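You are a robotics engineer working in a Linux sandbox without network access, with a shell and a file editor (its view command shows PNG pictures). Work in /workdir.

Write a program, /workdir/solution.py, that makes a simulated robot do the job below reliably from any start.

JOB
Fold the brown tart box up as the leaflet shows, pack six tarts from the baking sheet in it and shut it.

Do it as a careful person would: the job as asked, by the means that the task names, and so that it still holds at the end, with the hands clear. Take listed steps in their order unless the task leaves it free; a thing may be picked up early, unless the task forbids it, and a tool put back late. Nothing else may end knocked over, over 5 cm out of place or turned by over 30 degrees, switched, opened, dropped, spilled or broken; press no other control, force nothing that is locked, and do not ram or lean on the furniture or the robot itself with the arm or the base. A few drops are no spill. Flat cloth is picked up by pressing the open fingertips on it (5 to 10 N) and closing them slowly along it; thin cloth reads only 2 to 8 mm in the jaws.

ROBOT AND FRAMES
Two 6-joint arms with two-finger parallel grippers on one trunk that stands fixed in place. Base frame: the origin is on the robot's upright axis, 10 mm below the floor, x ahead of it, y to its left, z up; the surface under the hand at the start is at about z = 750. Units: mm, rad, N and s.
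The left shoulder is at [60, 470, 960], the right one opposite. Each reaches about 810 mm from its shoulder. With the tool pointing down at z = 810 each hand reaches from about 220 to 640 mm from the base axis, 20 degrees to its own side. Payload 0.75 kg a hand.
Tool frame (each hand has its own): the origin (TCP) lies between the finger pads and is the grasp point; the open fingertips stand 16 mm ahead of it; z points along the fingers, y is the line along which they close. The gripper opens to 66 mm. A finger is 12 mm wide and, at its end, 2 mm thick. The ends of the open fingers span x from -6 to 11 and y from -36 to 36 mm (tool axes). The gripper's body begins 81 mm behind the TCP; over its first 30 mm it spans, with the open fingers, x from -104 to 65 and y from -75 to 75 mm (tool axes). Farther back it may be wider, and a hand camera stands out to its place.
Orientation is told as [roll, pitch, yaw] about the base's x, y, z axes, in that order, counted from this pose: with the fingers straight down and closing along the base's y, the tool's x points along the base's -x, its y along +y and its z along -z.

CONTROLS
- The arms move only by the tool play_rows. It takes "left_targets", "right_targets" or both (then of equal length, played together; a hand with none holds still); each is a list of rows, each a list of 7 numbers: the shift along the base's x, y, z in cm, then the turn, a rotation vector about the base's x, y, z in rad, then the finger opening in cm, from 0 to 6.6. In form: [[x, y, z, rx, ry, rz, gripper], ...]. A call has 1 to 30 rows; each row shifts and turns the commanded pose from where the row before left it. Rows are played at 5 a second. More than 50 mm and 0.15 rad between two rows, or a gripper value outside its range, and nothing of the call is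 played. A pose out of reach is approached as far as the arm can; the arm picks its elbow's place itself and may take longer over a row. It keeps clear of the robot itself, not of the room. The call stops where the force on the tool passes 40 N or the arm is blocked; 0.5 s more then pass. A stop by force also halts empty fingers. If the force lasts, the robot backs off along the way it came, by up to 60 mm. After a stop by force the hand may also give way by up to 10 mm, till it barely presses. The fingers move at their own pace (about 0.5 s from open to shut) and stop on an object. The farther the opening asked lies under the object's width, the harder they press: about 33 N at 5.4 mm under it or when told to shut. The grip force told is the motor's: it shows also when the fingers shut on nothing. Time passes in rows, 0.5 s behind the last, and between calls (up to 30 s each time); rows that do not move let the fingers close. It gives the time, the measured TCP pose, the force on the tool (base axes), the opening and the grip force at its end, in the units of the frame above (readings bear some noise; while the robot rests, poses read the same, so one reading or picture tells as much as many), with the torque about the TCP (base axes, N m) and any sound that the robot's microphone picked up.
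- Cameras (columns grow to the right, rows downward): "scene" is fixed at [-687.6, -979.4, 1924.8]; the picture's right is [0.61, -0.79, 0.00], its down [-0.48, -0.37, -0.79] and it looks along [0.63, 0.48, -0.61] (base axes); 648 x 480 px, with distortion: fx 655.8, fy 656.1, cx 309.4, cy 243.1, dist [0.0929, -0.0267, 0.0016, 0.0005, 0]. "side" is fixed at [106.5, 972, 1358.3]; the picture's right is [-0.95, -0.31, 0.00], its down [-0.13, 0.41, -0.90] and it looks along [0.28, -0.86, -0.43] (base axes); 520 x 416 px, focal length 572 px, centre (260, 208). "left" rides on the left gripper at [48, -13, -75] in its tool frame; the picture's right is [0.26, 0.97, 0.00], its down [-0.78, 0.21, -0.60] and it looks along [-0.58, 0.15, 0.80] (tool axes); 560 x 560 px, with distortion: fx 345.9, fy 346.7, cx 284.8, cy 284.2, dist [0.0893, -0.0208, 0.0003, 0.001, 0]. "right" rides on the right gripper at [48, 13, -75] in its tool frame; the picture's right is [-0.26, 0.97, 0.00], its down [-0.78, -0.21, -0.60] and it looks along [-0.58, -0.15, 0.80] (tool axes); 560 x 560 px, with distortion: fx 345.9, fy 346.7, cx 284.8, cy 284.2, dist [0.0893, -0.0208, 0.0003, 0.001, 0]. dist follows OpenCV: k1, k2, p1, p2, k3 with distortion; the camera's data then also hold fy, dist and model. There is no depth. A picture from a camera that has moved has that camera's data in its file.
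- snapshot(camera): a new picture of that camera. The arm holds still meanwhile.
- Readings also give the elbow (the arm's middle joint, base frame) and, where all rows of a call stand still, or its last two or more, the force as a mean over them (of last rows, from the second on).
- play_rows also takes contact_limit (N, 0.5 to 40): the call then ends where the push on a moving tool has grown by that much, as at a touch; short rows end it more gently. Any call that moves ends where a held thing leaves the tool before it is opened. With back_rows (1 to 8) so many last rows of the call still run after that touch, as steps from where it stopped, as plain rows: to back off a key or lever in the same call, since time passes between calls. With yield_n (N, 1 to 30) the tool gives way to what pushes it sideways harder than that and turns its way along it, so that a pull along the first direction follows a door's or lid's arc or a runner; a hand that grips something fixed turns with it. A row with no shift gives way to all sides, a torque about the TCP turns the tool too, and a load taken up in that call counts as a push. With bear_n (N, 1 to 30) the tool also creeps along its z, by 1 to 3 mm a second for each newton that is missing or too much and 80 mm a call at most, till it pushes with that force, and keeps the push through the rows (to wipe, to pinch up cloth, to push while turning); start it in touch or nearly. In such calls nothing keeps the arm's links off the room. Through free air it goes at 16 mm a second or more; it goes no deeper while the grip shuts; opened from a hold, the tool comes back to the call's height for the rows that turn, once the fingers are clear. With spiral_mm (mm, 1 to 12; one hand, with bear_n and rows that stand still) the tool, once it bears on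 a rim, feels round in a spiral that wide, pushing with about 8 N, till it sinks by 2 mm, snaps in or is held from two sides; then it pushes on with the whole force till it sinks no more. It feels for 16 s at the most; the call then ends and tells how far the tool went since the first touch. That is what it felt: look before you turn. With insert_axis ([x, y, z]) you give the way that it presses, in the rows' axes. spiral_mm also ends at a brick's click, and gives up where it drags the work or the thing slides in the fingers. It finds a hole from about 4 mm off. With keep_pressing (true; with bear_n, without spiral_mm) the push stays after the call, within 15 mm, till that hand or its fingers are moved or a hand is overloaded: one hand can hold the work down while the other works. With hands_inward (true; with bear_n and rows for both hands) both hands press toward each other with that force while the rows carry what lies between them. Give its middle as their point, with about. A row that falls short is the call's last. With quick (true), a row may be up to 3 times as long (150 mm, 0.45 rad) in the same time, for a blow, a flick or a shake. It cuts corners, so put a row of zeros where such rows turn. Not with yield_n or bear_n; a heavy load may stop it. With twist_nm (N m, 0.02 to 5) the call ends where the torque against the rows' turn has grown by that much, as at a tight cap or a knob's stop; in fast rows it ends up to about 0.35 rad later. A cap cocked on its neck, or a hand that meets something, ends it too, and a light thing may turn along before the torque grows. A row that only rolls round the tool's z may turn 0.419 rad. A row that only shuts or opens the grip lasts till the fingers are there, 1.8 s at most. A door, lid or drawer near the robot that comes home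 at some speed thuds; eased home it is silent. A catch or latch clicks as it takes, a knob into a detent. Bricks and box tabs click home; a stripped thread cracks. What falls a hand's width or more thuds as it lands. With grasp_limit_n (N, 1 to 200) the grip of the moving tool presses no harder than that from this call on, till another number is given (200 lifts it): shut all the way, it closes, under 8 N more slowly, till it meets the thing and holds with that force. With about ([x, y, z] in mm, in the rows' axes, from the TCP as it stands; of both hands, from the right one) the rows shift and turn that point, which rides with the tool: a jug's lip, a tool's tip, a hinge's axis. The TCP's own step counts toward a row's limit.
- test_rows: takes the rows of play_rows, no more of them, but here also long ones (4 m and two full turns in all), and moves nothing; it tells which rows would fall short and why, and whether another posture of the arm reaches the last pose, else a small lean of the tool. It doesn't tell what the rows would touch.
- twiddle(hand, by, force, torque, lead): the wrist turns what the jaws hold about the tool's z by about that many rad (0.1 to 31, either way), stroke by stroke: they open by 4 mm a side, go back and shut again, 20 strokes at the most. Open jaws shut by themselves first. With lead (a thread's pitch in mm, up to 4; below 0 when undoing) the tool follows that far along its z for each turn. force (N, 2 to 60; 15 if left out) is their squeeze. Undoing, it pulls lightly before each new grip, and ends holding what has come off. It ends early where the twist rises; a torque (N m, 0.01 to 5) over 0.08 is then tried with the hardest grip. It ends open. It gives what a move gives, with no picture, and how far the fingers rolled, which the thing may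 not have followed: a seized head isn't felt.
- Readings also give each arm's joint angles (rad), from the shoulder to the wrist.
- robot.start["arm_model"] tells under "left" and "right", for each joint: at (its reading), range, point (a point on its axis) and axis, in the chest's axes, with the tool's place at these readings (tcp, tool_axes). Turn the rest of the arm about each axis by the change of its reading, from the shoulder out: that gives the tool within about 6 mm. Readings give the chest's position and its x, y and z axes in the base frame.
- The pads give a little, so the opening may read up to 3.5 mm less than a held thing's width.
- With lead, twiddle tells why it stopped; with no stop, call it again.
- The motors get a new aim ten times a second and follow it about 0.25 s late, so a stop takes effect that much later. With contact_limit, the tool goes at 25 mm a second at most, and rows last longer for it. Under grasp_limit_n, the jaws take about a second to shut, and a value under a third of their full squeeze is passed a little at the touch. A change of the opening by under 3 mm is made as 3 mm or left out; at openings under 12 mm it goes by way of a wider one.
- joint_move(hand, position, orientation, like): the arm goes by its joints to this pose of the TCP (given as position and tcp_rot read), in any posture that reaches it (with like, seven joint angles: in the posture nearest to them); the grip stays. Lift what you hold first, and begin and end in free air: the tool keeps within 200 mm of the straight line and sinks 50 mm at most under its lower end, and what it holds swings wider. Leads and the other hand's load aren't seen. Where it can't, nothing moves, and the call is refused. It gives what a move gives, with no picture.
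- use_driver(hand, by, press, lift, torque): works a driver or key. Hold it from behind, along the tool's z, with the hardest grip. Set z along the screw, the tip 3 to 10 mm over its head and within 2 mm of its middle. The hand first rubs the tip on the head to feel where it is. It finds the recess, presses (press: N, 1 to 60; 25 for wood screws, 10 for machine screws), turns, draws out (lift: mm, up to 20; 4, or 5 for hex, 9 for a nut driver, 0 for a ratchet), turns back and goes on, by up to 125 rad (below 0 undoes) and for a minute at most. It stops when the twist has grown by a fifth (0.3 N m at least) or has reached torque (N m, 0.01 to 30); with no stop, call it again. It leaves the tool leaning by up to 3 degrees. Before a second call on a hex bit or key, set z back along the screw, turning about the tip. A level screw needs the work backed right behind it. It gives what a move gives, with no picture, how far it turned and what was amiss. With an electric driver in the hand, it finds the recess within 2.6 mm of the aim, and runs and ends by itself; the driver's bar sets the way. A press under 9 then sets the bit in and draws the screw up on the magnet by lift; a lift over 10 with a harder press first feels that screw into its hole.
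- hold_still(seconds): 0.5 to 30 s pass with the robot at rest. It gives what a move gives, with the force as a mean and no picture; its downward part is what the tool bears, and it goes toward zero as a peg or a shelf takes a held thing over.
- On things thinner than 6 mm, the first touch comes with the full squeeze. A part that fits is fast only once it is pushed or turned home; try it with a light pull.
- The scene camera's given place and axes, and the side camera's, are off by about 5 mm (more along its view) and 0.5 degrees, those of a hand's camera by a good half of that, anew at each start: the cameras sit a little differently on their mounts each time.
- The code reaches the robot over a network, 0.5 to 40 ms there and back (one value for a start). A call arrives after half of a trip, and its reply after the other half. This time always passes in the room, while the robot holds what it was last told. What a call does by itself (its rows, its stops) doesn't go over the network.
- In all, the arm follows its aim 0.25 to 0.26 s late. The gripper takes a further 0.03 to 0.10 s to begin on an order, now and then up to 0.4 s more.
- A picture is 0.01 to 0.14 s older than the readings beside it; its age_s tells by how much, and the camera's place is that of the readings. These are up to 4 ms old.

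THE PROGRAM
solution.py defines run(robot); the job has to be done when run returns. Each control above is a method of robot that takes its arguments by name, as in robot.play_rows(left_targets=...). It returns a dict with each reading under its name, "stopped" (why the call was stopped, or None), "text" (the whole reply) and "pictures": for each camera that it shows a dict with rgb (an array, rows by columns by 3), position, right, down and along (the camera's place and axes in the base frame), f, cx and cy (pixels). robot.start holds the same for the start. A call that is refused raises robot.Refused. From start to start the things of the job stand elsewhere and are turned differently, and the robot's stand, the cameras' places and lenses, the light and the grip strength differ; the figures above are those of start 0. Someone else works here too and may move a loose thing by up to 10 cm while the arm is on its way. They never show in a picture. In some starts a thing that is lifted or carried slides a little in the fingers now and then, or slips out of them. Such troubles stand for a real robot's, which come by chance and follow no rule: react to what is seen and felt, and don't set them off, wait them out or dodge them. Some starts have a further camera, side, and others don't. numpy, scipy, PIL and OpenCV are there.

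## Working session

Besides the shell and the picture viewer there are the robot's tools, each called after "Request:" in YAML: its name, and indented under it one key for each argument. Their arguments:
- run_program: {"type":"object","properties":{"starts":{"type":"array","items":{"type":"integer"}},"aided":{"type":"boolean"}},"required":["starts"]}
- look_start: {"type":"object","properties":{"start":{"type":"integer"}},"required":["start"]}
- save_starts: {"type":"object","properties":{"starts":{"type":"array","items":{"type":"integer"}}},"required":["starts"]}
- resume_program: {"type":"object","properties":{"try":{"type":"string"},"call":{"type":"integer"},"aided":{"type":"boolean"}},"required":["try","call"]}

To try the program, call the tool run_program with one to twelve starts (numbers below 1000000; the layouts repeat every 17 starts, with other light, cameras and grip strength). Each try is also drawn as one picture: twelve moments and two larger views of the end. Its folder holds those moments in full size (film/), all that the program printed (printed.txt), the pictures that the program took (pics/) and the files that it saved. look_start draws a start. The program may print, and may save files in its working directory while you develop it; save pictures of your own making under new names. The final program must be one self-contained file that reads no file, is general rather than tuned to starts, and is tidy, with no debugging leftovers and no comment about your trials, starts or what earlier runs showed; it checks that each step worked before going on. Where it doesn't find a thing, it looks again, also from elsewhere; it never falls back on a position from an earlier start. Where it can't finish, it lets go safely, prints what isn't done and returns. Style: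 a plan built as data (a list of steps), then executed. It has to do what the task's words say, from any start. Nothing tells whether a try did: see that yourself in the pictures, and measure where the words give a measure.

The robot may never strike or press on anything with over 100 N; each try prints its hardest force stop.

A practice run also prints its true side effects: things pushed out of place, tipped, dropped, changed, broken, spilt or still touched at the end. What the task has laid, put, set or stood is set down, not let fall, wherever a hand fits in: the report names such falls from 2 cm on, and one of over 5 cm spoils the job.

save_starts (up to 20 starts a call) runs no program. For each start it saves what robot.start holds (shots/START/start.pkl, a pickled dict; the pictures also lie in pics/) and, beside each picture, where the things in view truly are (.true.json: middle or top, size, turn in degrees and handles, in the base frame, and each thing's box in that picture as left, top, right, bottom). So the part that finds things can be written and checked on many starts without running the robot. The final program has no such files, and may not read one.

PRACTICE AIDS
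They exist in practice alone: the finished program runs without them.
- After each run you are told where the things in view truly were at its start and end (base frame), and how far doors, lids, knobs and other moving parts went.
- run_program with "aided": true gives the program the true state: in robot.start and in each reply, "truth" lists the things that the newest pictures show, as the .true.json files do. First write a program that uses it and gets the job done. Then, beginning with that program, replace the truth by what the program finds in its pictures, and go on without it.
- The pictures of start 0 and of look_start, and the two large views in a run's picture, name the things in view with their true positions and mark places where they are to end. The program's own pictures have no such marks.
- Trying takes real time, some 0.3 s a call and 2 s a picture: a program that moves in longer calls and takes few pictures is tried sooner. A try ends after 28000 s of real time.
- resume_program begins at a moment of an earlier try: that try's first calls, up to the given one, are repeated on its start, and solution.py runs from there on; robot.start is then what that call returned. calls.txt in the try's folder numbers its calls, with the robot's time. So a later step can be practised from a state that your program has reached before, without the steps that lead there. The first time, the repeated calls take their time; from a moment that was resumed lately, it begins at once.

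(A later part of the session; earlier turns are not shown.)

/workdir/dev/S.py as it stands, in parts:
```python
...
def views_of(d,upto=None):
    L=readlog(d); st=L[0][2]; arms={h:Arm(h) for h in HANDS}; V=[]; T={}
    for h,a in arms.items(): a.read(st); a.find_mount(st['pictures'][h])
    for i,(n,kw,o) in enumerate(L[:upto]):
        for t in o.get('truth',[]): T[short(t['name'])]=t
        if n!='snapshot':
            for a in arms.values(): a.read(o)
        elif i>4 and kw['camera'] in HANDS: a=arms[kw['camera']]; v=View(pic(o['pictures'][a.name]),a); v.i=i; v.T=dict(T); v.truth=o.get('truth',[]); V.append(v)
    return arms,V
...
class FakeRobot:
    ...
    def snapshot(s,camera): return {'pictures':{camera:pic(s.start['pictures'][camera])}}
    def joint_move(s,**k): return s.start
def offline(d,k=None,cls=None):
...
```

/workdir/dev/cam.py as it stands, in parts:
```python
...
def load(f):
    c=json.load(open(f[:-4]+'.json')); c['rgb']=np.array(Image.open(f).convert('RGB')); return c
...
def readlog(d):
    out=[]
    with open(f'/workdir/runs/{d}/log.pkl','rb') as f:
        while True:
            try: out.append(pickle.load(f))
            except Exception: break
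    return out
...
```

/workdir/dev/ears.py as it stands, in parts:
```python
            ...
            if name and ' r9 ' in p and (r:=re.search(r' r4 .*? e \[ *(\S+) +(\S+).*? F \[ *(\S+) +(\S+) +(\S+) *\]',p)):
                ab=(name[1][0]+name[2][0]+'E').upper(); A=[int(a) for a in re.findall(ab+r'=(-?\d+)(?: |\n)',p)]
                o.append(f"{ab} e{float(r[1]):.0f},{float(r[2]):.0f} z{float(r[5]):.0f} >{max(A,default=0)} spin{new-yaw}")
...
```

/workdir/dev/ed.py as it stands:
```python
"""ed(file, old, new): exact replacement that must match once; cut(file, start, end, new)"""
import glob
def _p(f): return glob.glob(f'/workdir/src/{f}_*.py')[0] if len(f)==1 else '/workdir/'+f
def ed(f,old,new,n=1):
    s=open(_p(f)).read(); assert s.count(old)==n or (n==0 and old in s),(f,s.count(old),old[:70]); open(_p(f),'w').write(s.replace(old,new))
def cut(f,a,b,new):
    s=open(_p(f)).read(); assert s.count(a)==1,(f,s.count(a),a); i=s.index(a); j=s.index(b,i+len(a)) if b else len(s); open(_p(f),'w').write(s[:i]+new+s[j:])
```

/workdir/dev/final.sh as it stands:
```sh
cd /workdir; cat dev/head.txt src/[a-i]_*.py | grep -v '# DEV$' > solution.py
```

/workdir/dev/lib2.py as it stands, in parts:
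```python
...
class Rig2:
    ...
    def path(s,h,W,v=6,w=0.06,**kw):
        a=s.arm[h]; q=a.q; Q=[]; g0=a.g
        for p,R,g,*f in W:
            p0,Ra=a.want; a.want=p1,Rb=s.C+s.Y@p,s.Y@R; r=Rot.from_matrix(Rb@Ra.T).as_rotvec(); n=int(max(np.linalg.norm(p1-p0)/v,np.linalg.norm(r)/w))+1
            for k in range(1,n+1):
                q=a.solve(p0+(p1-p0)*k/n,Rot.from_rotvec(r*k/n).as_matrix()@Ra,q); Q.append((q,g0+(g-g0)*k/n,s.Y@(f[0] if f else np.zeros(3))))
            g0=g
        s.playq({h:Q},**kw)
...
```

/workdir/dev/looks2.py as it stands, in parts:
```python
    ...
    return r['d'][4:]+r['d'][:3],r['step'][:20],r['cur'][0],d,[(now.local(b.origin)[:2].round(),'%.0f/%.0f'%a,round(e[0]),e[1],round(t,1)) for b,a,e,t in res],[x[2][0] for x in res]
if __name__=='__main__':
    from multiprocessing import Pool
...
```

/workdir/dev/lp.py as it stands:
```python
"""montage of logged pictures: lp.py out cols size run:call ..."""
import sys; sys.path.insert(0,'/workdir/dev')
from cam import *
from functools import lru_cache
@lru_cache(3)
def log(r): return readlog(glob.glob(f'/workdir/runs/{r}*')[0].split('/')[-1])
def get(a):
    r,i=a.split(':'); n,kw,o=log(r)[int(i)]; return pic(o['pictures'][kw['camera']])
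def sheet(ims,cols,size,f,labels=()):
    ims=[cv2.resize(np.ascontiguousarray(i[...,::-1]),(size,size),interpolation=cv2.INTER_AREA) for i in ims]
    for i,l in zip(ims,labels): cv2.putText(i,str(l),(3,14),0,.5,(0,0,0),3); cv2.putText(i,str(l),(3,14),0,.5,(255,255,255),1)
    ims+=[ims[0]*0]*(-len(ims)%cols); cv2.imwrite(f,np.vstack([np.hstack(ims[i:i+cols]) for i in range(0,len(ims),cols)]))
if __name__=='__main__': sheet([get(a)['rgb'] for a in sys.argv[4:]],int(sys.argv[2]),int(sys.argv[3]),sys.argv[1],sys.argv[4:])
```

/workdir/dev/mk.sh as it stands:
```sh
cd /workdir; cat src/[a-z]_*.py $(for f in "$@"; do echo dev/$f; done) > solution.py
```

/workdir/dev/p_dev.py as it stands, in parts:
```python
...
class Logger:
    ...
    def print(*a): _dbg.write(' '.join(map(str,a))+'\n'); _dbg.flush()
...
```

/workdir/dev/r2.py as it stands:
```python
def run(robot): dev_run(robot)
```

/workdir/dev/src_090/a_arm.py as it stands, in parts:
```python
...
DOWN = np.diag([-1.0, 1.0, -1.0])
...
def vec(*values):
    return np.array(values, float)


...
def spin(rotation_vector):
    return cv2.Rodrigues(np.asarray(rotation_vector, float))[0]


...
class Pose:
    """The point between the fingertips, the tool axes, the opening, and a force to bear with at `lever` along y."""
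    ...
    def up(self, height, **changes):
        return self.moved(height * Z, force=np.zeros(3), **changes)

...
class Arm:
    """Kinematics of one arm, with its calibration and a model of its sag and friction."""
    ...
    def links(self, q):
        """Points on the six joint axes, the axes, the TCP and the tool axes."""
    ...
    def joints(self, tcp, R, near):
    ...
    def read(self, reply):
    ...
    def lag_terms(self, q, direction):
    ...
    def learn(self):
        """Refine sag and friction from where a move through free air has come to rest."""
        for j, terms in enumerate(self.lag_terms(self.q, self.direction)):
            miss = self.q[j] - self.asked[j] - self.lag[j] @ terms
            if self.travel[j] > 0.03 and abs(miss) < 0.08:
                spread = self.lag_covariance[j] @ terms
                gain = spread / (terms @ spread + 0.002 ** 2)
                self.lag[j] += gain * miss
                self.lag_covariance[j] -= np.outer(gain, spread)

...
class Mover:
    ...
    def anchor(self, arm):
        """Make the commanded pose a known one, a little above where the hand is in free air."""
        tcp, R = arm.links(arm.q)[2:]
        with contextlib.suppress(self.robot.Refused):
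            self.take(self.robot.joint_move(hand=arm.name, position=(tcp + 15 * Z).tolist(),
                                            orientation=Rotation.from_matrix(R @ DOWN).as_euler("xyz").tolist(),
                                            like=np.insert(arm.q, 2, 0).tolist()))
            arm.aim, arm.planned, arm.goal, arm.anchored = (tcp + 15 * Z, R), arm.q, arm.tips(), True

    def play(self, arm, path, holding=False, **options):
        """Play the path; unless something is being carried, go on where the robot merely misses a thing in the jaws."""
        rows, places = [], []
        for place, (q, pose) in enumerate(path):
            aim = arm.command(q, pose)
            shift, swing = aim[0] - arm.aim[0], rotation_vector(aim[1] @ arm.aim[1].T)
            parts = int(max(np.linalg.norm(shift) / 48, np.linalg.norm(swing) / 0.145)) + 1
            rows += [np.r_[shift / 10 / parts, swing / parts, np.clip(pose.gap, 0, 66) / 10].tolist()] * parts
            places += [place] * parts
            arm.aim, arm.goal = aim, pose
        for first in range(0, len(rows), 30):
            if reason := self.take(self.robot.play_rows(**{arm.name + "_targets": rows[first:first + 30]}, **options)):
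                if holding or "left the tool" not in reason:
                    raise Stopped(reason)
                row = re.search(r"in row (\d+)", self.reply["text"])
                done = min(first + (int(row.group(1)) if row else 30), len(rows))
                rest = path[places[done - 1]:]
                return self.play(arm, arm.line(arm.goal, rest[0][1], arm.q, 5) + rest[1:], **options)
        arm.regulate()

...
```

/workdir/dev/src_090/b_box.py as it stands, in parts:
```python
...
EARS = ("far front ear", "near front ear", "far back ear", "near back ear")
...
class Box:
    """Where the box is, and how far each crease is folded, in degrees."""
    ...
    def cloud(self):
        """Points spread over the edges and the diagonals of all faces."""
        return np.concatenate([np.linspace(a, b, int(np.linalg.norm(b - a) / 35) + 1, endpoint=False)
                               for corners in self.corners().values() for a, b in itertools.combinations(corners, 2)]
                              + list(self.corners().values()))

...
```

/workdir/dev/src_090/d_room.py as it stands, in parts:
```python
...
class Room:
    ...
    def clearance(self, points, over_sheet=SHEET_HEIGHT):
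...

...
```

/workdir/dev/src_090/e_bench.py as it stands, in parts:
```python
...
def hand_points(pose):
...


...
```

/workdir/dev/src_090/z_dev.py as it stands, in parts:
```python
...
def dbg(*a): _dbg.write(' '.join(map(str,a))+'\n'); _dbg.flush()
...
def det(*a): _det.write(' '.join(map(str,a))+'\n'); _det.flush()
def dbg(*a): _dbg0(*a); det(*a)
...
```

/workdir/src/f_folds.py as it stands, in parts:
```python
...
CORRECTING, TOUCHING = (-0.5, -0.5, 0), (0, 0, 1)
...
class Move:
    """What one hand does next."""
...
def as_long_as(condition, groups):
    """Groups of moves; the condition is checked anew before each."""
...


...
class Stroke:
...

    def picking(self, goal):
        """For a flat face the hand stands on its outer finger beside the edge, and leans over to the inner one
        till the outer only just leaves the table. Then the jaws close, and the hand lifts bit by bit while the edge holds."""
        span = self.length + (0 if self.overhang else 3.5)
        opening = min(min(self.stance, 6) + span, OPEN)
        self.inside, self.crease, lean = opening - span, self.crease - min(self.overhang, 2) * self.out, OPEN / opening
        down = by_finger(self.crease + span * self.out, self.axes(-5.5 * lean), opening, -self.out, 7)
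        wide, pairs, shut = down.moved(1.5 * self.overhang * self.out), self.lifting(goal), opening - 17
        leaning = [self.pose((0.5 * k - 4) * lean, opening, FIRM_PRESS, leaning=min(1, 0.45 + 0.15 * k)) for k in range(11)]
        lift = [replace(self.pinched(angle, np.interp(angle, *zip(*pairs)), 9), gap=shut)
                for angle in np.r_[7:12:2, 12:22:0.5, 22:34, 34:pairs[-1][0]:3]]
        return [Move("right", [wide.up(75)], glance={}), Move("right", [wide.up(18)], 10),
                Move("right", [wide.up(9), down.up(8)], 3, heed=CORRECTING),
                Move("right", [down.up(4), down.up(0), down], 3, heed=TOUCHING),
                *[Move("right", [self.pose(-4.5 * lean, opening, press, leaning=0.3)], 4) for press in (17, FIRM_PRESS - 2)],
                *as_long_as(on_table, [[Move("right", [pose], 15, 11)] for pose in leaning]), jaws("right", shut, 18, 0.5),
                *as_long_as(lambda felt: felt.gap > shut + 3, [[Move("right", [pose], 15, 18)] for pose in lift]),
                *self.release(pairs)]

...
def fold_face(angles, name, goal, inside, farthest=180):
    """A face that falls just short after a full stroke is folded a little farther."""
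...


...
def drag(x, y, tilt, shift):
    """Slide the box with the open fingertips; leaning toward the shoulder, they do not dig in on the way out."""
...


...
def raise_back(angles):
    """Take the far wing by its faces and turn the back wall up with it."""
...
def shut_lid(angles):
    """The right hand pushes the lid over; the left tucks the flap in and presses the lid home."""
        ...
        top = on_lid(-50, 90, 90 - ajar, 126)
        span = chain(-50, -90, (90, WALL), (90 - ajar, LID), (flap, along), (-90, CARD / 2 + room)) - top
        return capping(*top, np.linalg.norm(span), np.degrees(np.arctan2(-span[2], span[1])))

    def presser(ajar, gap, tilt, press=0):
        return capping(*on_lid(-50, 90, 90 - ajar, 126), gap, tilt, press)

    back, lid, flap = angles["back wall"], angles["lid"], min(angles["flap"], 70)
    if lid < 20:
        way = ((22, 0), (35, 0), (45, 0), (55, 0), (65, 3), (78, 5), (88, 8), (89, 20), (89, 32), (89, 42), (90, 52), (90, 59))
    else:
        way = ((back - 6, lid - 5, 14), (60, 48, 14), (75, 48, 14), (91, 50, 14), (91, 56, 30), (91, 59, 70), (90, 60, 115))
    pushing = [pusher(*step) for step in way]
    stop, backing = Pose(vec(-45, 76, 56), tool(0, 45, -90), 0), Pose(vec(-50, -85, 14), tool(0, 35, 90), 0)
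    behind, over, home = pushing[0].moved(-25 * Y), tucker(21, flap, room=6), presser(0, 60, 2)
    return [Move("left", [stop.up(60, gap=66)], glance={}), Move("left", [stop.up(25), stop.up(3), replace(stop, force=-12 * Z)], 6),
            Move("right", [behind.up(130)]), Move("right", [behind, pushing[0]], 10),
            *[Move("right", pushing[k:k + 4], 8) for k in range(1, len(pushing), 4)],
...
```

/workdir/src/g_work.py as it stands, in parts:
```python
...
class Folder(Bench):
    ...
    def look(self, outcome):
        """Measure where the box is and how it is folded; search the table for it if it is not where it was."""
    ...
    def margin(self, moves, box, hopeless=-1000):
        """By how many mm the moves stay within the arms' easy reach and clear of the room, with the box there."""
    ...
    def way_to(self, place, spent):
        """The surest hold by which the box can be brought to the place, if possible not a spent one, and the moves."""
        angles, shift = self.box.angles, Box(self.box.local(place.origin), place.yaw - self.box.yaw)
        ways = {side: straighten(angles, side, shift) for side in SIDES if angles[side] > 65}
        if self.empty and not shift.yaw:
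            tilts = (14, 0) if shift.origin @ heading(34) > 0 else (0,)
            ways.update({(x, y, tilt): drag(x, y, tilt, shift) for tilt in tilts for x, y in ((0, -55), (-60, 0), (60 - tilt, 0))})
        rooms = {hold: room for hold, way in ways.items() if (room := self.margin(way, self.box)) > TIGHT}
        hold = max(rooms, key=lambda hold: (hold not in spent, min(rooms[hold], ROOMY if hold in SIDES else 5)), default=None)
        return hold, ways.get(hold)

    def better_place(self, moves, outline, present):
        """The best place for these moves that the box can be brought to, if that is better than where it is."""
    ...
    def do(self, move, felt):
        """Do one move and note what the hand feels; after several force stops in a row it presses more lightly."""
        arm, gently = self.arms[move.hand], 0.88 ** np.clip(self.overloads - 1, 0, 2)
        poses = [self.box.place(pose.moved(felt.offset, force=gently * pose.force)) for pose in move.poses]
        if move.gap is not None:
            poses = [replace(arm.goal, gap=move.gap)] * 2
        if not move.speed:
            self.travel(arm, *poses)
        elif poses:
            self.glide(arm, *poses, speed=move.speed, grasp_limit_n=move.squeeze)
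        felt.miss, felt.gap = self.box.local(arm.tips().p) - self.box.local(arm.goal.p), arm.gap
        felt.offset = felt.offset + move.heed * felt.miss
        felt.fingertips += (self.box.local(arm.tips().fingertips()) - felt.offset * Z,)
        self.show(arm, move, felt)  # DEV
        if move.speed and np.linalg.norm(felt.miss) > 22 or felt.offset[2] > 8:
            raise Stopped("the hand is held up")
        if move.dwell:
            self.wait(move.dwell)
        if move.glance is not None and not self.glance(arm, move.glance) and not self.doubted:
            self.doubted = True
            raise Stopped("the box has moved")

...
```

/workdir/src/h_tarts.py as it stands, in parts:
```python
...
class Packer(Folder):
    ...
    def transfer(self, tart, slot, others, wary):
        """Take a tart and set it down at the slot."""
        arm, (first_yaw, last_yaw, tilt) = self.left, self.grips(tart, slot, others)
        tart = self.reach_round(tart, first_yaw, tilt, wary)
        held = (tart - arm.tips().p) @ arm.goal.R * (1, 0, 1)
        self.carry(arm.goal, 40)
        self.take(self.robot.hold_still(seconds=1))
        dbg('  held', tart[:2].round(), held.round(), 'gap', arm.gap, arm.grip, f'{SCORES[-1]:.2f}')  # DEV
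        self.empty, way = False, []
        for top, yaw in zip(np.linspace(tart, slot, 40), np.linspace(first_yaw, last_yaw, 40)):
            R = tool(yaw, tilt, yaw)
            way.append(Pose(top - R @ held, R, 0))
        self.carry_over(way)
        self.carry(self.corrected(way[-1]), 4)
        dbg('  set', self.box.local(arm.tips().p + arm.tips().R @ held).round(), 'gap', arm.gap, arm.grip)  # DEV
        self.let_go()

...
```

```bash
cd /workdir; sed -n '/^-- 18/,/tarts 1/p' runs/094_start121/det.txt | sed 's/\. / /g; s/  */ /g' | cut -c1-150 | head -30; cd dev; cat > /tmp/m4.py <<'EOF'
import sys; sys.path.insert(0,'/workdir/dev')
from S import *
L=readlog('094_start126'); m=offline('094_start126',14); a=m.right
print('offsets',a.offsets,a.shift)
for i in (1189,1190,1191,1192,1202):
    n,kw,o=L[i]; r=np.array(kw['right_targets']); a.read(o); _,_,tcp,R=a.links(a.q); P=hand_points(Pose(tcp+16*R[:,2],R,52))
    print(i,len(r),(r[:,:3].sum(0)*10).round(1),r[:,3:6].sum(0).round(2),o['right_position'],np.array(o['right_joint angles']),'clear %.0f'%m.clearance(a,a.q,52),P[P[:,0].argmin()].round())
EOF
python3 /tmp/m4.py; grep " r3 " ../runs/094_start126/det.txt | tail -14 | sed 's/\. / /g; s/  */ /g' | cut -c1-70
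```

```text
-- 18 fold the back wall up #1494 t=2317
 #1496 l0 [-41 72 119.] e [-1 -0 -0.] z [118.8 118.9] F [-7 7 3.] g 66/66 0 
 glance [ 0.1 -1.2] 0.1 177/248 off [-1 -4.] -0
 #1499 l1 [-32 76 60.] e [8 4 1.] z [60.3 60.3] F [-3 2 20.] g 0/0 22 
 #1500 r2 [ 104 -243 109.] e [ 1 -1 -1.] z [108.6 108.9] F [-7 2 3.] g 40/40 0 
 glance [-0.8 0.6] 0.4 141/153 off [-2 -3.] 0
 #1503 r3 [ 101 -203 22.] e [-1 -1 -1.] z [22.3 22.4] F [ 3 -1 2.] g 40/40 0 
 #1504 r4 [ 101 -204 20.] e [-1 -1 -3.] z [20.2 20.2] F [-2 1 3.] g 2/0 13 FW=91
 #1505 r5 [105 -97 124.] e [ 3 -8 0.] z [124.4 124.4] F [-8 -9 1.] g 2/0 14 lid=8 FW=89 box=(405,-246,-10)
 #1507 r6 [ 104 -177 80.] e [ 2 -1 -1.] z [80.2 80.2] F [0 0 4.] g 2/0 13 lid=0 FW=91
 #1508 r7 [ 103 -176 79.] e [ 1 -1 -2.] z [79 79.3] F [2 1 4.] g 36/36 0 
 #1509 r8 [ 105 -190 199.] e [ 3 -2 -1.] z [199 199.4] F [ 1 0 -5.] g 36/36 0 
 #1510 l9 [-42 71 123.] e [-2 -1 4.] z [123 123.] F [ 3 -4 -5.] g 0/0 22 
#1517 look [ 404 -248.] -10 714/846 off [-1 -3.] -0 c2=90(82) c3=90(98) c4=29(29)
-- 19 pack six tarts #1517 t=2376
 place -1001 -> 0 [320 -60.] -10 True
 by (0, -55, 0)
 #1518 r0 [ -0 -55 72.] e [-0 -0 -1.] z [71.8 71.9] F [ 8 6 -4.] g 66/66 0 
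 glance [-1.8 -0.5] 0.0 60/64 off [-3 -3.] -0
 #1521 r1 [ 1 -55 6.] e [ 1 -0 0.] z [6.1 6.2] F [-1 -1 9.] g 66/66 0 c4=12 box=(405,-246,-10,1)
 #1522 r2 [ 1 -55 4.] e [ 1 -0 1.] z [4.1 4.3] F [ 1 -0 21.] g 66/66 0 c4=1 box=(405,-246,-10)
 #1523 r3 [-101 115 6.] e [21 -9 3.] z [5.8 5.8] F [ 1 -14 22.] g 64/66 0 c4=9 NBE=93 FBE=94 box=(340,-74,-7)
 !! back off: Stopped('the hand is held up')
#1531 look [340 -73.] -8 530/591 off [ 0 -0.] -1 c2=90(82) c3=90(98)
 place -1001 -> 8 [320 -72.] -4 True
 by far side
 #1532 r0 [105 -0 82.] e [-1 -0 -1.] z [81.8 82.5] F [ -8 -10 0.] g 45/45 0 
 glance [-0.8 1 ] 0.2 35/50 off [-1 1.] -1
 #1535 r1 [105 -0 22.] e [-1 -0 -1.] z [21.8 22.7] F [-0 -0 2.] g 45/45 0 
 #1536 r2 [103 -2 19.] e [-3 -2 -5.] z [18.5 18.6] F [ -7 -11 3.] g 2/0 19 FS=91 box=(336,-73,-7)
offsets [-0.   -0.01  0.01 -0.01 -0.01 -0.05] [ 0.49  2.6  -1.32]
1189 6 [ -3.8   0.5 -64.2] [ 0.01  0.02 -0.  ] [315.4, -640.8, 774.5] [-0.65  0.28  0.    2.33  0.19  0.46 -2.43] clear 51 [ 225. -617.  901.]
1190 5 [ -0.4   0.2 -10. ] [ 0.  0. -0.] [314.8, -640.4, 765.2] [-0.65  0.31  0.    2.33  0.2   0.44 -2.44] clear 51 [ 225. -618.  892.]
1191 7 [ 19.  -10.3  -2.9] [-0.02 -0.03  0.01] [332.2, -651.9, 761.9] [-0.64  0.35  0.    2.28  0.22  0.41 -2.47] clear 64 [ 238. -627.  885.]
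1192 3 [-1.6  5.5 -3.5] [0.01 0.04 0.01] [332.4, -651.8, 761.1] [-0.63  0.36  0.    2.27  0.16  0.43 -2.4 ] clear 67 [ 241. -626.  887.]
1202 2 [0. 0. 0.] [0. 0. 0.] [327.5, -648.3, 758.1] [-0.59  0.39  0.    2.22  0.01  0.54 -2.23] clear 77 [ 251. -624.  839.]
 #1218 r3 [-111 -234 6.] e [ 9 -9 3.] z [-0.6 6.9] F [-1 1 4.] g 52/52
 #1245 r3 [-112 -233 6.] e [ 9 -8 3.] z [-0.6 6.9] F [-3 1 9.] g 52/52
 #1272 r3 [-108 -231 6.] e [10 -9 3.] z [-0.7 7 ] F [-2 1 6.] g 52/52 
 #1300 r3 [-110 -236 7.] e [12 -9 4.] z [-0.8 7.1] F [-1 -0 5.] g 52/5
 #1327 r3 [-136 -15 23.] e [-2 -3 -1.] z [22.8 22.8] F [ 5 2 -5.] g 2/
 #1342 r3 [-112 -235 6.] e [ 9 -10 3.] z [-0.7 7 ] F [-3 4 6.] g 53/52
 #1369 r3 [-111 -234 6.] e [ 10 -10 3.] z [-0.6 6.9] F [-3 3 4.] g 52/
 #1396 r3 [-111 -233 6.] e [10 -9 3.] z [-0.6 6.9] F [-3 1 8.] g 53/52
 #1423 r3 [-109 -229 6.] e [ 9 -7 3.] z [-0.7 7 ] F [-5 2 8.] g 52/52 
 #1450 r3 [-136 -8 23.] e [-1 -2 -1.] z [22.9 22.9] F [ 6 2 -5.] g 2/0
 #1465 r3 [-116 -236 6.] e [ 8 -9 3.] z [-0.6 6.8] F [-0 1 3.] g 53/52
 #1492 r3 [-112 -233 7.] e [ 9 -9 4.] z [-0.6 6.9] F [-1 1 4.] g 52/52
 #1518 r3 [-112 -233 7.] e [ 9 -7 4.] z [-0.7 6.9] F [-3 1 4.] g 53/52
 #1544 r3 [-110 -232 8.] e [11 -8 5.] z [-0.8 7.1] F [-2 2 2.] g 52/52
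```

```bash
cd /workdir/dev; cat > /tmp/m5.py <<'EOF'
import pickle,glob,numpy as np
np.set_printoptions(precision=1,suppress=True,linewidth=200)
for k in (1,3,7,9,12,13,14):
    S=pickle.load(open(f'/workdir/runs/094_start126/state{k}.pkl','rb')); l=S['arms']['right'][1]*1000; print(k,l[:,2],l[:,3])
A=[]
for d in sorted(glob.glob('/workdir/runs/08[1289]_*')+glob.glob('/workdir/runs/094_*')):
    for k in (1,7,14,19):
        try: S=pickle.load(open(f'{d}/state{k}.pkl','rb'))
        except Exception: continue
        A.append(S['arms']['right'][1]*1000)
A=np.array(A)
for c in range(4): print('col',c); print(np.percentile(A[:,:,c],[0,5,50,95,100],axis=0))
EOF
python3 /tmp/m5.py; cat >> /tmp/m4.py <<'EOF'
print((np.array(L[1191][1]['right_targets'])[:,:6]*[10,10,10,1000,1000,1000]).round(1))
print((np.array(L[1190][1]['right_targets'])[:,:6]*[10,10,10,1000,1000,1000]).round(1))
EOF
python3 /tmp/m4.py | tail -12
```

```text
1 [ -4.2 -12.8  -6.5  -3.9  -3.7  -3.7] [ 0.  -1.2  0.5  7.1 -1.5  0. ]
3 [ -4.2 -12.1  -4.6  -2.2  -6.5  -5.4] [ 0.  -1.1  3.4  0.4 10.   0. ]
7 [ -4.3 -12.6  -5.3  -2.2  -6.5  -4.5] [ 0.  -1.1  7.6 -4.8  9.6  0. ]
9 [ -4.9 -12.   -4.6  -3.8  -5.1  -4.8] [ 0.   0.1 14.7 -3.   7.3  0. ]
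12 [ -4.9 -12.1  -4.7  -3.5  -5.1  -4.9] [ 0.  -0.1 15.9 -3.9  8.1  0. ]
13 [ -4.9 -12.1  -4.7  -3.5  -5.1  -4.9] [ 0.  -0.1 15.9 -3.9  8.1  0. ]
14 [ -4.8 -11.8  -4.7  -3.9  -5.4  -4.7] [ 0.  -0.  14.7 -3.3 10.   0. ]
col 0
[[ -6.8  -5.  -28.2  -2.8  -4.9  -6.9]
 [ -3.3  -2.7 -15.7  -1.9  -2.9  -4. ]
 [  0.2   1.9   0.4  -0.    0.3  -0.6]
 [  2.4   6.9  13.9   1.7   3.6   3. ]
 [  4.   14.7  22.9   4.6   9.3   6.3]]
col 1
[[  0.    0.6  -6.  -38.  -21.7   0. ]
 [  0.    1.7  -1.9  -0.2  -5.4   0. ]
 [  0.    2.4   2.4   9.3   5.1   0. ]
 [  0.    3.2   6.7  16.9  20.2   0. ]
 [  0.    3.7  10.7  21.7  33.9   0. ]]
col 2
[[ -4.8 -15.8 -12.6 -12.1  -7.3  -7.4]
 [ -3.9 -14.  -10.3  -6.8  -6.1  -5.5]
 [ -2.5 -12.9  -7.6  -3.5  -4.1  -3.8]
 [ -1.3 -11.1  -5.2  -1.   -2.   -2.6]
 [ -0.   -9.1  -2.6   3.4   1.1  -0.5]]
col 3
[[  0.   -2.6 -11.3 -19.5 -21.2   0. ]
 [  0.   -2.2  -4.4 -11.9 -10.6   0. ]
 [  0.   -1.4  -0.8  -2.8   0.7   0. ]
 [  0.   -0.8   2.6   8.5  11.    0. ]
 [  0.    0.2  14.7  15.2  21.2   0. ]]
[[ 18.8 -12.1   5.7 -27.6 -36.6   3.7]
 [  2.2   0.4  -2.   -0.2  -0.3   3.6]
 [ -0.    0.   -2.1   0.    0.1  -0.1]
 [  0.2  -0.2  -2.   -0.3  -0.3  -0. ]
 [ -0.7   0.5  -0.9   1.7   2.5   0.2]
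 [ -0.7   0.5  -0.9   1.7   2.5   0.2]
 [ -0.7   0.5  -0.9   1.7   2.5   0.2]]
[[-0.1  0.  -2.3  0.   0.2 -0.1]
 [-0.1  0.  -2.3  0.   0.2 -0.1]
 [-0.1  0.  -2.2  0.   0.2 -0.1]
 [-0.1  0.  -2.2  0.   0.2 -0.1]
 [-0.   0.  -1.   0.   0.1 -0. ]]
```

```bash
cd /workdir/dev; cat > lagfit.py <<'EOF'
from S import *
import os
def samples(d):
    f=f'/tmp/lag_{d}.pkl'
    if os.path.exists(f): return pickle.load(open(f,'rb'))
    L=readlog(d); a=Arm('right'); aim=None; out=[]
    for i,(n,kw,o) in enumerate(L[:-1]):
        if n=='joint_move' and kw['hand']=='right': aim=(np.array(kw['position']),Rotation.from_euler('xyz',kw['orientation']).as_matrix()@DOWN)
        if o.get('stopped'): aim=None
        if n=='play_rows' and 'right_targets' in kw and aim:
            a.read(o); Q=[]
            for r in np.array(kw['right_targets']): aim=(aim[0]+10*r[:3],spin(r[3:6])@aim[1]); Q.append(aim)
            if L[i+1][0]=='hold_still' and L[i+2][0]=='snapshot' and 'grasp_limit_n' not in kw and len(Q)>4:
                try: Q=np.array([a.joints(*x,a.q) for x in Q[-5:]])
                except Unreachable: continue
                D=np.diff(Q,axis=0); s=np.sign(D[-1]); ok=(D*s>0).all(0)&(np.abs(Q[-1]-Q[0])>0.012)
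                out.append((i,a.lag_terms(a.q,s),a.q-Q[-1],ok,a.q))
    pickle.dump(out,open(f,'wb')); return out
def replay(S_,k):
    a=Arm('right'); E=[]
    for i,T,y,ok,q in S_:
        e=np.full(6,np.nan)
        for j,t in enumerate(T):
            miss=y[j]-a.lag[j]@t
            if ok[j] and abs(miss)<0.08:
                e[j]=miss; sp=a.lag_covariance[j]@t; g=sp/(t@sp+0.002**2+(k*miss)**2); a.lag[j]+=g*miss; a.lag_covariance[j]-=np.outer(g,sp)
        E.append(e)
    return a.lag*1000,np.array(E)*1000
if __name__=='__main__':
    np.set_printoptions(precision=1)
    ds=[d.split('/')[-1] for d in sorted(glob.glob('/workdir/runs/094_*')+glob.glob('/workdir/runs/089_*'))]
    S_=samples('094_start126'); l,E=replay(S_,0.5)
    for s,e in zip(S_,E):
        if abs(e[2])>9: print(s[0],e,s[4],s[1][2])
    for k in (0,0.33,0.5,1):
        r=[replay(samples(d),k) for d in ds]; E=np.abs(np.concatenate([e[15:] for _,e in r])); P=np.array([l for l,_ in r])
        print(k,'p50',np.nanpercentile(E,50,axis=0),'p95',np.nanpercentile(E,95,axis=0),'elbow load',P[:,2,3].min().round(1),P[:,2,3].max().round(1),'sd',P[:,2].std(0),P[:,4].std(0))
EOF
python3 lagfit.py
```

```text
30 [ 2.9  4.1 -9.5  7.1  9.1  0.2] [ 0.5  0.5  1.1 -0.   1.9 -1. ] [ 1.   3.2 -1.  -0.2]
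98 [  2.8   3.7 -10.5   3.6   3.3  -2.3] [ 1.4  0.7  1.  -0.7  1.9 -1. ] [ 1.   3.1 -1.  -0.1]
104 [  2.1   2.1 -11.9  -1.9   8.2  -2.1] [ 0.5  0.7  1.3  0.1  1.3 -1.1] [ 1.  3. -1. -0.]
148 [  1.5   3.9 -16.5   2.6   4.8  -2.3] [ 1.4  0.7  1.  -0.7  1.9 -1. ] [ 1.   3.1 -1.  -0.1]
213 [  2.2   3.5 -18.2   2.   10.1  -5.1] [ 1.4  0.7  1.  -0.7  1.9 -1. ] [ 1.  3. -1. -0.]
351 [ -2.3  11.3 -13.6   1.4   3.   -8.8] [ 1.4  0.4  1.4 -0.4  1.8  1.4] [ 1.  3. -1.  0.]
357 [ 1.4  5.1 -9.5 -1.2  8.2  0.3] [ 0.9  0.2  2.2 -0.1  0.7 -0.4] [ 1.   2.4  1.  -0.6]
416 [ -3.4  10.3 -14.5   0.7   3.2  -5.4] [ 1.4  0.4  1.4 -0.4  1.8  1.4] [ 1.  3. -1.  0.]
419 [  1.3   3.7 -12.1   8.6   4.    7.2] [-0.2  0.7  1.1  0.6  2.1  0.8] [ 1.  3. -1.  0.]
435 [  5.9   9.3 -16.2  -2.5  12.2   2. ] [ 0.9  0.2  2.2 -0.1  0.8 -0.5] [ 1.   2.3  1.  -0.7]
451 [  3.9  10.4 -13.2  -2.6   8.2   2.4] [ 0.8  0.2  2.2 -0.1  0.8 -0.6] [ 1.   2.4  1.  -0.6]
470 [ -4.1  14.8 -23.4   3.1   7.4 -10.1] [ 1.4  0.4  1.4 -0.4  1.9  1.4] [ 1.  3. -1.  0.]
476 [  6.1   7.9 -15.3  -3.6  11.    7.4] [ 0.8  0.2  2.1  0.   0.9 -0.7] [ 1.   2.4  1.  -0.6]
488 [  9.    9.8 -14.4   3.1   nan  11.8] [0.5 0.3 1.4 0.2 1.5 1.3] [ 1.   3.3 -1.  -0.3]
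491 [  5.1   3.9 -11.2   4.5   7.4  -0.8] [0.5 0.5 1.6 0.  1.  1.7] [1.  3.1 1.  0.1]
508 [  4.1  12.3 -14.8   8.3   nan   7. ] [0.5 0.3 1.4 0.2 1.5 1.3] [ 1.   3.3 -1.  -0.3]
511 [  nan   8.5 -10.7  -7.6   7.2   6.9] [ 0.4  0.5  1.6 -0.   1.  -1.2] [ 1.   2.9  1.  -0.1]
520 [  6.7  10.2 -16.4   3.    8.9   2.5] [0.6 0.2 1.6 0.1 1.6 0.7] [1.  3.2 1.  0.2]
526 [  5.9  10.7 -14.5  -3.4   6.8   2.7] [ 0.8  0.1  2.1  0.1  1.  -0.4] [ 1.   2.6  1.  -0.4]
563 [  8.1  15.3 -33.8  -9.   19.2 -11.8] [ 0.9  0.7  0.9 -0.6  2.  -1.6] [ 1.   3.1 -1.  -0.1]
566 [  8.2   7.6 -13.4  -6.3  11.2  11.4] [ 0.8  0.2  2.2  0.   0.8 -0.7] [ 1.   2.4  1.  -0.6]
575 [ -0.2   7.9 -12.7   5.5   3.5  -5.9] [ 1.3 -0.3  2.2 -0.3  1.2  1.4] [1.  3.3 1.  0.3]
595 [  2.4   7.9 -12.2   1.7   6.9  -3.2] [0.6 0.2 1.6 0.1 1.6 0.6] [ 1.   3.1 -1.  -0.1]
601 [  2.4  21.  -55.   -0.3   nan  -2.3] [ 0.9  1.   0.6 -0.1  1.6  1. ] [ 1.   3.3 -1.  -0.3]
644 [ 8.6 10.1 -9.8 -3.  -2.7  3. ] [ 0.5 -0.5  2.5  0.7  0.6  0.9] [1.  3.5 1.  0.5]
650 [  3.4  16.9 -45.6   5.5  26.9  -3.5] [ 0.9  1.   0.7 -0.1  1.5  1. ] [ 1.   3.3 -1.  -0.3]
708 [  7.1   9.8 -11.2  -6.3   1.2   2.5] [ 0.7 -0.5  2.4  0.2  0.7 -0.1] [1.  3.5 1.  0.5]
714 [  2.5   9.1 -28.8   6.1  23.4  -3.8] [ 0.9  0.9  0.9 -0.   1.4  0.9] [ 1.   3.2 -1.  -0.2]
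724 [ 10.2  11.2 -13.3 -13.7   0.3  13.6] [ 0.7 -0.5  2.4  0.2  0.7 -0.2] [1.  3.5 1.  0.5]
730 [  3.8   8.7 -15.   -1.7  11.9  -4.2] [ 0.9  0.3  1.9  0.   0.9 -0.7] [ 1.   2.6  1.  -0.4]
745 [ -1.7   4.4 -18.2   9.4   9.4 -11.2] [ 0.9  0.8  1.1 -0.   1.3  0.9] [ 1.   3.2 -1.  -0.2]
764 [  2.3   9.7 -19.4   5.1   9.3   0.5] [0.7 0.5 1.2 0.2 1.5 1.5] [ 1.   3.4 -1.  -0.4]
831 [  5.2   6.6 -16.3  -5.7  12.6   1.1] [ 0.8  0.3  2.   0.   0.9 -0.8] [ 1.   2.6  1.  -0.4]
840 [  0.2  16.8 -37.9  -3.5  13.8 -14.2] [ 1.3  0.8  0.7 -0.5  2.   2. ] [ 1.   3.2 -1.  -0.2]
846 [  1.9   3.  -11.    8.8   3.7  -3.4] [ 0.8  0.7  1.3 -0.   1.2  0.9] [ 1.  3. -1. -0.]
856 [ -0.5  16.2 -41.8  -1.   13.7 -13. ] [ 1.3  0.8  0.6 -0.5  2.   2. ] [ 1.   3.2 -1.  -0.2]
862 [  4.9   6.9 -10.   -1.5   5.9  -1.2] [ 0.9  0.3  2.   0.   0.9 -0.7] [ 1.   2.6  1.  -0.4]
871 [  0.   10.3 -19.5   0.3   7.4 -11.8] [ 1.4  0.5  1.2 -0.4  1.8  2.2] [ 1.   3.1 -1.  -0.1]
877 [  3.5   nan -11.8   0.5   8.6  -1.5] [ 0.9  0.3  2.   0.   0.9 -0.7] [ 1.   2.6  1.  -0.4]
886 [ -0.4   7.  -15.    0.6   4.8  -8.5] [ 1.2  0.6  1.1 -0.5  1.8  2. ] [ 1.   3.2 -1.  -0.2]
901 [  0.    nan -16.   -0.3   0.3 -12.2] [ 1.2  0.6  1.1 -0.5  1.8  2. ] [ 1.   3.2 -1.  -0.2]
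907 [  nan   6.7 -10.8  -2.1  12.5   1.6] [ 0.5  0.6  1.4  0.   1.1 -1. ] [1. 3. 1. 0.]
919 [  0.5  11.8 -31.4  -5.9   9.3 -19.5] [ 1.4  0.8  0.7 -0.5  2.   2.1] [ 1.   3.2 -1.  -0.2]
1164 [-3.5 -6.8 12.2 -2.7 -9.1 -0.1] [ 1.4  0.1  1.9 -0.6  1.4  0. ] [ 1.   3.1 -1.  -0.1]
1170 [ 1.6 -6.1 11.1 -3.3 -8.3 -4.3] [ 1.2  0.7  1.3  0.   1.2 -0.1] [ 1.   3.1 -1.  -0.1]
1183 [-6.8 -7.9 10.1  0.6 -8.3  1.4] [-0.   0.6  0.9 -0.1  2.  -2.4] [ 1.   3.2 -1.  -0.2]
1292 [ -7.9   5.3 -11.6  -2.    4.1  -4.4] [ 0.   0.7  0.8 -0.1  2.1 -2.3] [ 1.   3.2 -1.  -0.2]
1388 [ -7.    4.1 -11.    3.1   4.7  -6.4] [ 0.   0.7  0.9 -0.1  2.  -2.3] [ 1.   3.2 -1.  -0.2]
1562 [-5.8 -2.5 -9.4  4.5  1.4 -7.4] [ 0.   0.7  0.8 -0.1  2.  -2.3] [ 1.   3.2 -1.  -0.2]
0 p50 [2.3 3.1 4.6 2.5 3.7 3.6] p95 [ 8.4 10.8 17.9  7.9 12.3 12.2] elbow load -11.2 12.3 sd [10.4  3.5  1.6  3.9] [2.5 4.8 1.4 7.9]
0.33 p50 [2.3 3.1 4.6 2.4 3.7 3.6] p95 [ 8.6 11.2 18.3  7.9 12.6 12.6] elbow load -3.2 3.1 sd [5.4 1.8 1.2 1.6] [1.7 5.4 1.2 5. ]
0.5 p50 [2.3 3.1 4.5 2.5 3.7 3.7] p95 [ 8.9 11.4 18.4  8.  12.7 12.6] elbow load -2.8 2.2 sd [4.3 1.4 1.2 1.2] [1.6 5.7 1.1 4.1]
1 p50 [2.4 3.2 4.6 2.6 3.9 4. ] p95 [ 9.3 12.  18.7  8.7 13.  13.4] elbow load -1.8 1.6 sd [3.  0.8 1.1 0.7] [1.4 5.5 1.  2.6]
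```

```bash
cd /workdir/dev; python3 - <<'EOF'
from ed import *
ed('a','''        """Refine sag and friction from where a move through free air has come to rest."""''','''        """Refine sag and friction from where a move through free air has come to rest; wide misses count less."""''')
ed('a','''gain = spread / (terms @ spread + 0.002 ** 2)''','''gain = spread / (terms @ spread + 0.002 ** 2 + (miss / 2) ** 2)''')
ed('g','''            ways.update({(x, y, tilt): drag(x, y, tilt, shift) for tilt in tilts for x, y in ((0, -55), (-60, 0), (60 - tilt, 0))})
''','''            rear = -55 if max(angles[name] for name in (*EARS, "back wall")) < 15 else 0
            ways.update({(x, y, tilt): drag(x, y, tilt, shift) for tilt in tilts for x, y in ((0, rear), (-60, 0), (60 - tilt, 0))})
''')
ed('f','''    if lid < 20:
        way = ((22, 0), (35, 0),''','''    if back < 14:
        return raise_back(angles)
    if lid < 20:
        way = ((min(back, 22), 0), (35, 0),''')
EOF
grep -n "way = ((min" -A1 ../src/f_folds.py | awk '{print length}'; cat att.py | head -20; python3 att.py 094 | cut -c1-150
```

```text
142
13
"""att.py RUN step attempt[,attempt]: compact det lines of attempts (split at looks) of a step; no attempt = list"""
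import sys,re
d,k=sys.argv[1],sys.argv[2]; t=open(f'/workdir/runs/{d}/det.txt').read()
t=re.split(r'\n-- ',t); t=[x for x in t if x.startswith(k+' ')][0]
parts=re.findall(r'.*?#\d+ look[^\n]*',t,re.S)
if len(sys.argv)<4:
    for i,p in enumerate(parts): print(i,p.count('\n'),re.sub(r'\s+',' ',p.split('\n')[-1])[:110])
else:
  for i in sys.argv[3].split(','):
    L=parts[int(i)].split('\n')[1:]
    if len(sys.argv)>4: L=L[slice(*[int(x) if x else None for x in sys.argv[4].split(':')])]
    for l in L:
        if 'left the tool' in l: continue
        l=re.sub(r' +',' ',l).replace('. ',' ').replace('.]',']').replace('[ ','[').replace('-0 ','0 ').replace('-0]','0]')
        if len(sys.argv)<6: l=re.sub(r' z \[.*?\]','',l)
        print(re.sub(r'^ #\d+ ','',l)[:140])Traceback (most recent call last):
  File "/workdir/dev/att.py", line 3, in <module>
    d,k=sys.argv[1],sys.argv[2]; t=open(f'/workdir/runs/{d}/det.txt').read()
                    ~~~~~~~~^^^
IndexError: list index out of range
```

```bash
cd /workdir/dev; python3 - <<'EOF'
from ed import *
ed('f','''    if back < 14:
        return raise_back(angles)
    if lid < 20:
        way = ((min(back, 22), 0), (35, 0), (45, 0), (55, 0), (65, 3), (78, 5), (88, 8), (89, 20), (89, 32), (89, 42), (90, 52), (90, 59))
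''','''    if back < 14 and lid < 20:
        return raise_back(angles)
    if lid < 20:
        way = ((min(back, 22), 0), (35, 0), (45, 0), (55, 0), (65, 3), (78, 5),
               (88, 8), (89, 20), (89, 32), (89, 42), (90, 52), (90, 59))
''')
EOF
cat > tries.py <<'EOF'
"""tries.py RUNS: attempts per step (flat picks that failed in brackets)"""
import sys,glob,re
print(' '*11+''.join(f'{k:5d}' for k in range(1,21) if k!=12))
for f in sorted(sum((glob.glob(f'/workdir/runs/{r}_start*/dbg.txt') for r in sys.argv[1:]),[])):
    o=''
    for part in re.split(r'\n-- ',open(f).read())[1:]:
        k=int(part.split()[0]); n=0; flat=0; placed=False
        if k==12: continue
        for l in part.split('\n'):
            if l.startswith('  place') and l.endswith('True'): placed=True
            if (m:=re.match(r'#\d+ look .*? (\d+)/(\d+) ',l)) and int(m[1])>0.7*int(m[2]):
                if not placed:
                    n+=1; c={1:'FS',2:'NS',7:'c3',8:'c1',13:'FW',14:'NW',15:'flap'}.get(k)
                    if c and int(re.search(c+r'=(-?\d+)',l)[1])<4: flat+=1
                placed=False
            if k==19: n=part.count('grips')
        o+=f"{str(n)+(f'({flat})' if flat else ''):>5}"
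    print(f'{f[14:-8].replace("_start","/"):11}'+o)
EOF
python3 tries.py 089 094
```

```text
               1    2    3    4    5    6    7    8    9   10   11   13   14   15   16   17   18   19   20
089/28         5 6(1)    1    1    1    1    4    4    1    1    1    3    3    3    1    1    1    7    1
089/30         4    4    1    2    1    1 5(2)    3    1    1    1    3 4(1)    4    1    1    1    6    1
089/66      7(3) 7(1)    1    1    1    1 5(2)    3    1    1    1    3    4    3    1    1    1    6    1
089/68         6    4    1    1    1    1 6(2) 3(1)    1    1    1    4    3 5(2)    1    1    1    7    1
089/69         4    4    1    1    1    1 4(1)    2    1    1    1    4 8(4)    3    1    1    1    6    1
089/70      5(1)    5    1    1    1    1    4    3    1    1    1 4(1)    4 3(1)    1    1    1    6    1
089/77         5    4    1    1    1    1    3    2    1    1    1    3    3    3    1    1    1    7    1
089/78         4    4    1    1    1    1    3    2    1    1    2    3    3 4(1)    1    1    1    6    1
089/80         4    4    1    1    1    1    5    3    1    1    1    3    3    3    1    1    1    6    1
089/84         5    4    1    1    1    1    3    2    1    1    1    3 7(3)    3    1    1    1    6    1
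089/89         4    4    1    2    1    1    3    3    1    1    2    3    3    3    0    3    2    6    1
089/93      5(1)    4    1    1    1    1    4 6(4)    1    1    2    3    3    3    1    1    1    6    1
094/121        4 7(1)    1    2    1    1    3    3    1    1    1    4    3    3    1    1    1    6    6
094/123     5(1)11(5)    1    1    1    1    4 3(1)    2    1    2    3    3    3    3    1    1    6    1
094/124        4    4    1    1    1    1    3    3    1    1    1    5    3    2    1    1    1    7    1
094/125        4    8    1    1    1    1    4    2    1    1    2    3    4 3(1)    1    1    1    6    1
094/126     5(1)    4    1    1    1    1 4(1)    2    1    1    1    413(13)
094/127     5(1)    5    1    1    1    1    5    3    1    1    1    3    3    3    1    1    1    6    1
094/129        5    5    1    1    1    1    4    2    1    1    1    3    4    2    1    1    1    6    1
094/132     5(1) 4(1)    1    1    1    1    4    2    1    1    1    4    2    3    1    1    1    6    1
094/144        5    5    1    1    1    1    4    2    1    1    1    4    3    2    1    1    1    7    1
094/500006     3    4    1    1    1    1    3    2    1    1    1    3    3    3    2    2    1    6    1
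094/500008     4    5    1    1    1    1    3    3    1    1    1    3    2    3    1    3    1    6    1
094/500012     5    3    1    1    1    1    3    2    1    1    1    3    3    3    1    1    1    7    1
```

```bash
cd /workdir/dev; cat > touch.py <<'EOF'
import sys,glob,re,numpy as np
OUTW={1:(1,0),2:(-1,0),7:(0,1),8:(0,1),13:(1,0),14:(-1,0),15:(0,-1)}; C={1:'FS',2:'NS',7:'c3',8:'c1',13:'FW',14:'NW',15:'flap'}; rows=[]
for f in sorted(sum((glob.glob(f'/workdir/runs/{r}_start*/det.txt') for r in sys.argv[1:]),[])):
    for part in re.split(r'\n-- ',open(f).read())[1:]:
        k=int(part.split()[0])
        if k not in OUTW: continue
        for p in re.findall(r'.*?#\d+ look[^\n]*',part,re.S):
            a=re.search(r' r2 \[[^]]*\] e \[([^]]*)\][^\n]* O ',p); b=re.search(r' r3 \[[^]]*\] e \[([^]]*)\][^\n]* O \[([^]]*)\]',p); c=re.search(r' r5 \[[^]]*\] e \[([^]]*)\]',p)
            if not(a and b and c): continue
            v=lambda s:np.array(s.split(),float); O=v(b[2]); res=int(re.search(C[k]+r'=-?\d+\((-?\d+)',p.split('\n')[-1])[1])
            rows.append((k,(v(b[1])+O)[:2]@OUTW[k],(v(c[1])+O)[:2]@OUTW[k],O[2],res>2,f))
A=np.array([r[:5] for r in rows],float); print(len(A),A[:,4].mean())
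for col,name in ((1,'out at touch'),(2,'out pressed'),(3,'z')):
    print(name,*[f'[{lo},{hi}) {A[s,4].sum():.0f}/{s.sum()}' for lo,hi in zip((-30,-6,-4,-3,-2,-1,0,1,2,3,4,6),(-6,-4,-3,-2,-1,0,1,2,3,4,6,30)) if (s:=(A[:,col]>=lo)&(A[:,col]<hi)).any()])
print(*[f"{r[5][14:-8].replace('_start','/')}:{r[0]}:{r[1]:.0f},{r[2]:.0f},{r[3]:.0f}" for r in rows if not r[4] and '126' not in r[5]])
EOF
python3 touch.py 089 094
```

```text
277 0.779783393501805
out at touch [-30,-6) 0/17 [-6,-4) 0/4 [-4,-3) 4/4 [-3,-2) 7/9 [-2,-1) 22/25 [-1,0) 53/62 [0,1) 58/67 [1,2) 33/39 [2,3) 15/18 [3,4) 13/16 [4,6) 8/13 [6,30) 3/3
out pressed [-30,-6) 0/15 [-6,-4) 0/6 [-4,-3) 4/4 [-3,-2) 5/7 [-2,-1) 24/26 [-1,0) 46/57 [0,1) 52/59 [1,2) 44/50 [2,3) 21/27 [3,4) 12/15 [4,6) 6/9 [6,30) 2/2
z [-2,-1) 12/13 [-1,0) 68/85 [0,1) 75/90 [1,2) 45/51 [2,3) 11/17 [3,4) 5/19 [4,6) 0/2
089/28:2:-0,-0,-0 089/30:7:0,0,-0 089/30:7:3,2,-0 089/66:1:4,4,-0 089/66:1:4,3,-0 089/66:1:5,4,-0 089/66:2:0,0,0 089/66:7:4,4,0 089/66:7:5,5,0 089/68:7:2,2,2 089/68:7:3,2,2 089/68:8:-2,-2,2 089/68:15:2,2,1 089/69:7:5,4,-0 089/69:14:-6,-6,3 089/69:14:-5,-5,2 089/69:14:-5,-4,0 089/69:14:-6,-6,3 089/70:1:3,3,1 089/70:13:2,2,1 089/78:15:1,1,1 089/80:7:-0,-0,-0 089/84:14:-6,-5,3 089/84:14:-5,-4,3 089/84:14:-8,-7,4 089/84:14:-7,-6,4 089/93:8:-2,-1,0 089/93:8:-0,-0,0 089/93:8:-1,-1,-0 089/93:8:2,2,0 094/121:2:-1,-0,2 094/121:2:1,1,2 094/121:2:-0,-0,2 094/123:1:1,2,1 094/123:2:0,-1,-1 094/123:2:0,0,-1 094/123:2:0,-1,-1 094/123:2:-2,-2,-1 094/123:2:2,2,-1 094/123:7:1,1,0 094/123:8:-1,-1,-0 094/123:15:3,3,-1 094/124:2:-0,-0,-0 094/125:2:-0,-0,0 094/127:1:-1,0,0 094/132:2:-0,-1,-1 094/500008:2:0,0,-1
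```

```bash
cd /workdir/dev; python3 - <<'EOF'
from ed import *
ed('f','''    def picking(self, goal):
''','''    def on_face(self, felt):
        """Whether the hand has come down so far in that its outer finger stands on the face."""
        return (felt.offset + felt.miss) @ self.out < -3.7

    def picking(self, goal):
''')
ed('f','''        return [Move("right", [wide.up(75)], glance={}), Move("right", [wide.up(18)], 10),
''','''        once_more = [Move("right", [down.up(0), down.up(4)], 3, heed=CORRECTING),
                     Move("right", [down.up(3), down.up(0), replace(down, force=-10 * Z)], 3, heed=TOUCHING)]
        return [Move("right", [wide.up(75)], glance={}), Move("right", [wide.up(18)], 10),
''')
ed('f','''down.up(0), down], 3, heed=TOUCHING),
''','''down.up(0), down], 3, heed=TOUCHING), *as_long_as(self.on_face, [once_more] * 2),
''')
EOF
sh final.sh; python3 lint.py; cat > /tmp/m6.py <<'EOF'
import sys; sys.path.insert(0,'/workdir/dev')
from S import *
m=offline('094_start126',14); mv=fold_face(m.box.angles,'near wing',168,48); print(len(mv),m.margin(mv,Box(vec(428,-402,m.room.level),6)))
m=offline('094_start121',20); m.empty=False; print(m.box.angles['back wall']); mv=shut_lid(m.box.angles); p=m.margin(mv,m.box); print(len(mv),p)
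pl=m.better_place(mv,Box(np.zeros(3),0,m.box.angles).cloud(),p); print(m.way_to(pl,())[0])
EOF
python3 /tmp/m6.py; sh mk.sh r2.py
```

```text
unused top ['run']
unused defs ['run']
unused attrs set()
fold_ear unused {'angles'} undefined set()
straighten unused {'angles'} undefined set()
1849 lines; longest 139 []
67 25.0
7.918679007622278
10 8.27819866376268
  place 8 -> 24 [ 320. -108.] -10 True
far side
```

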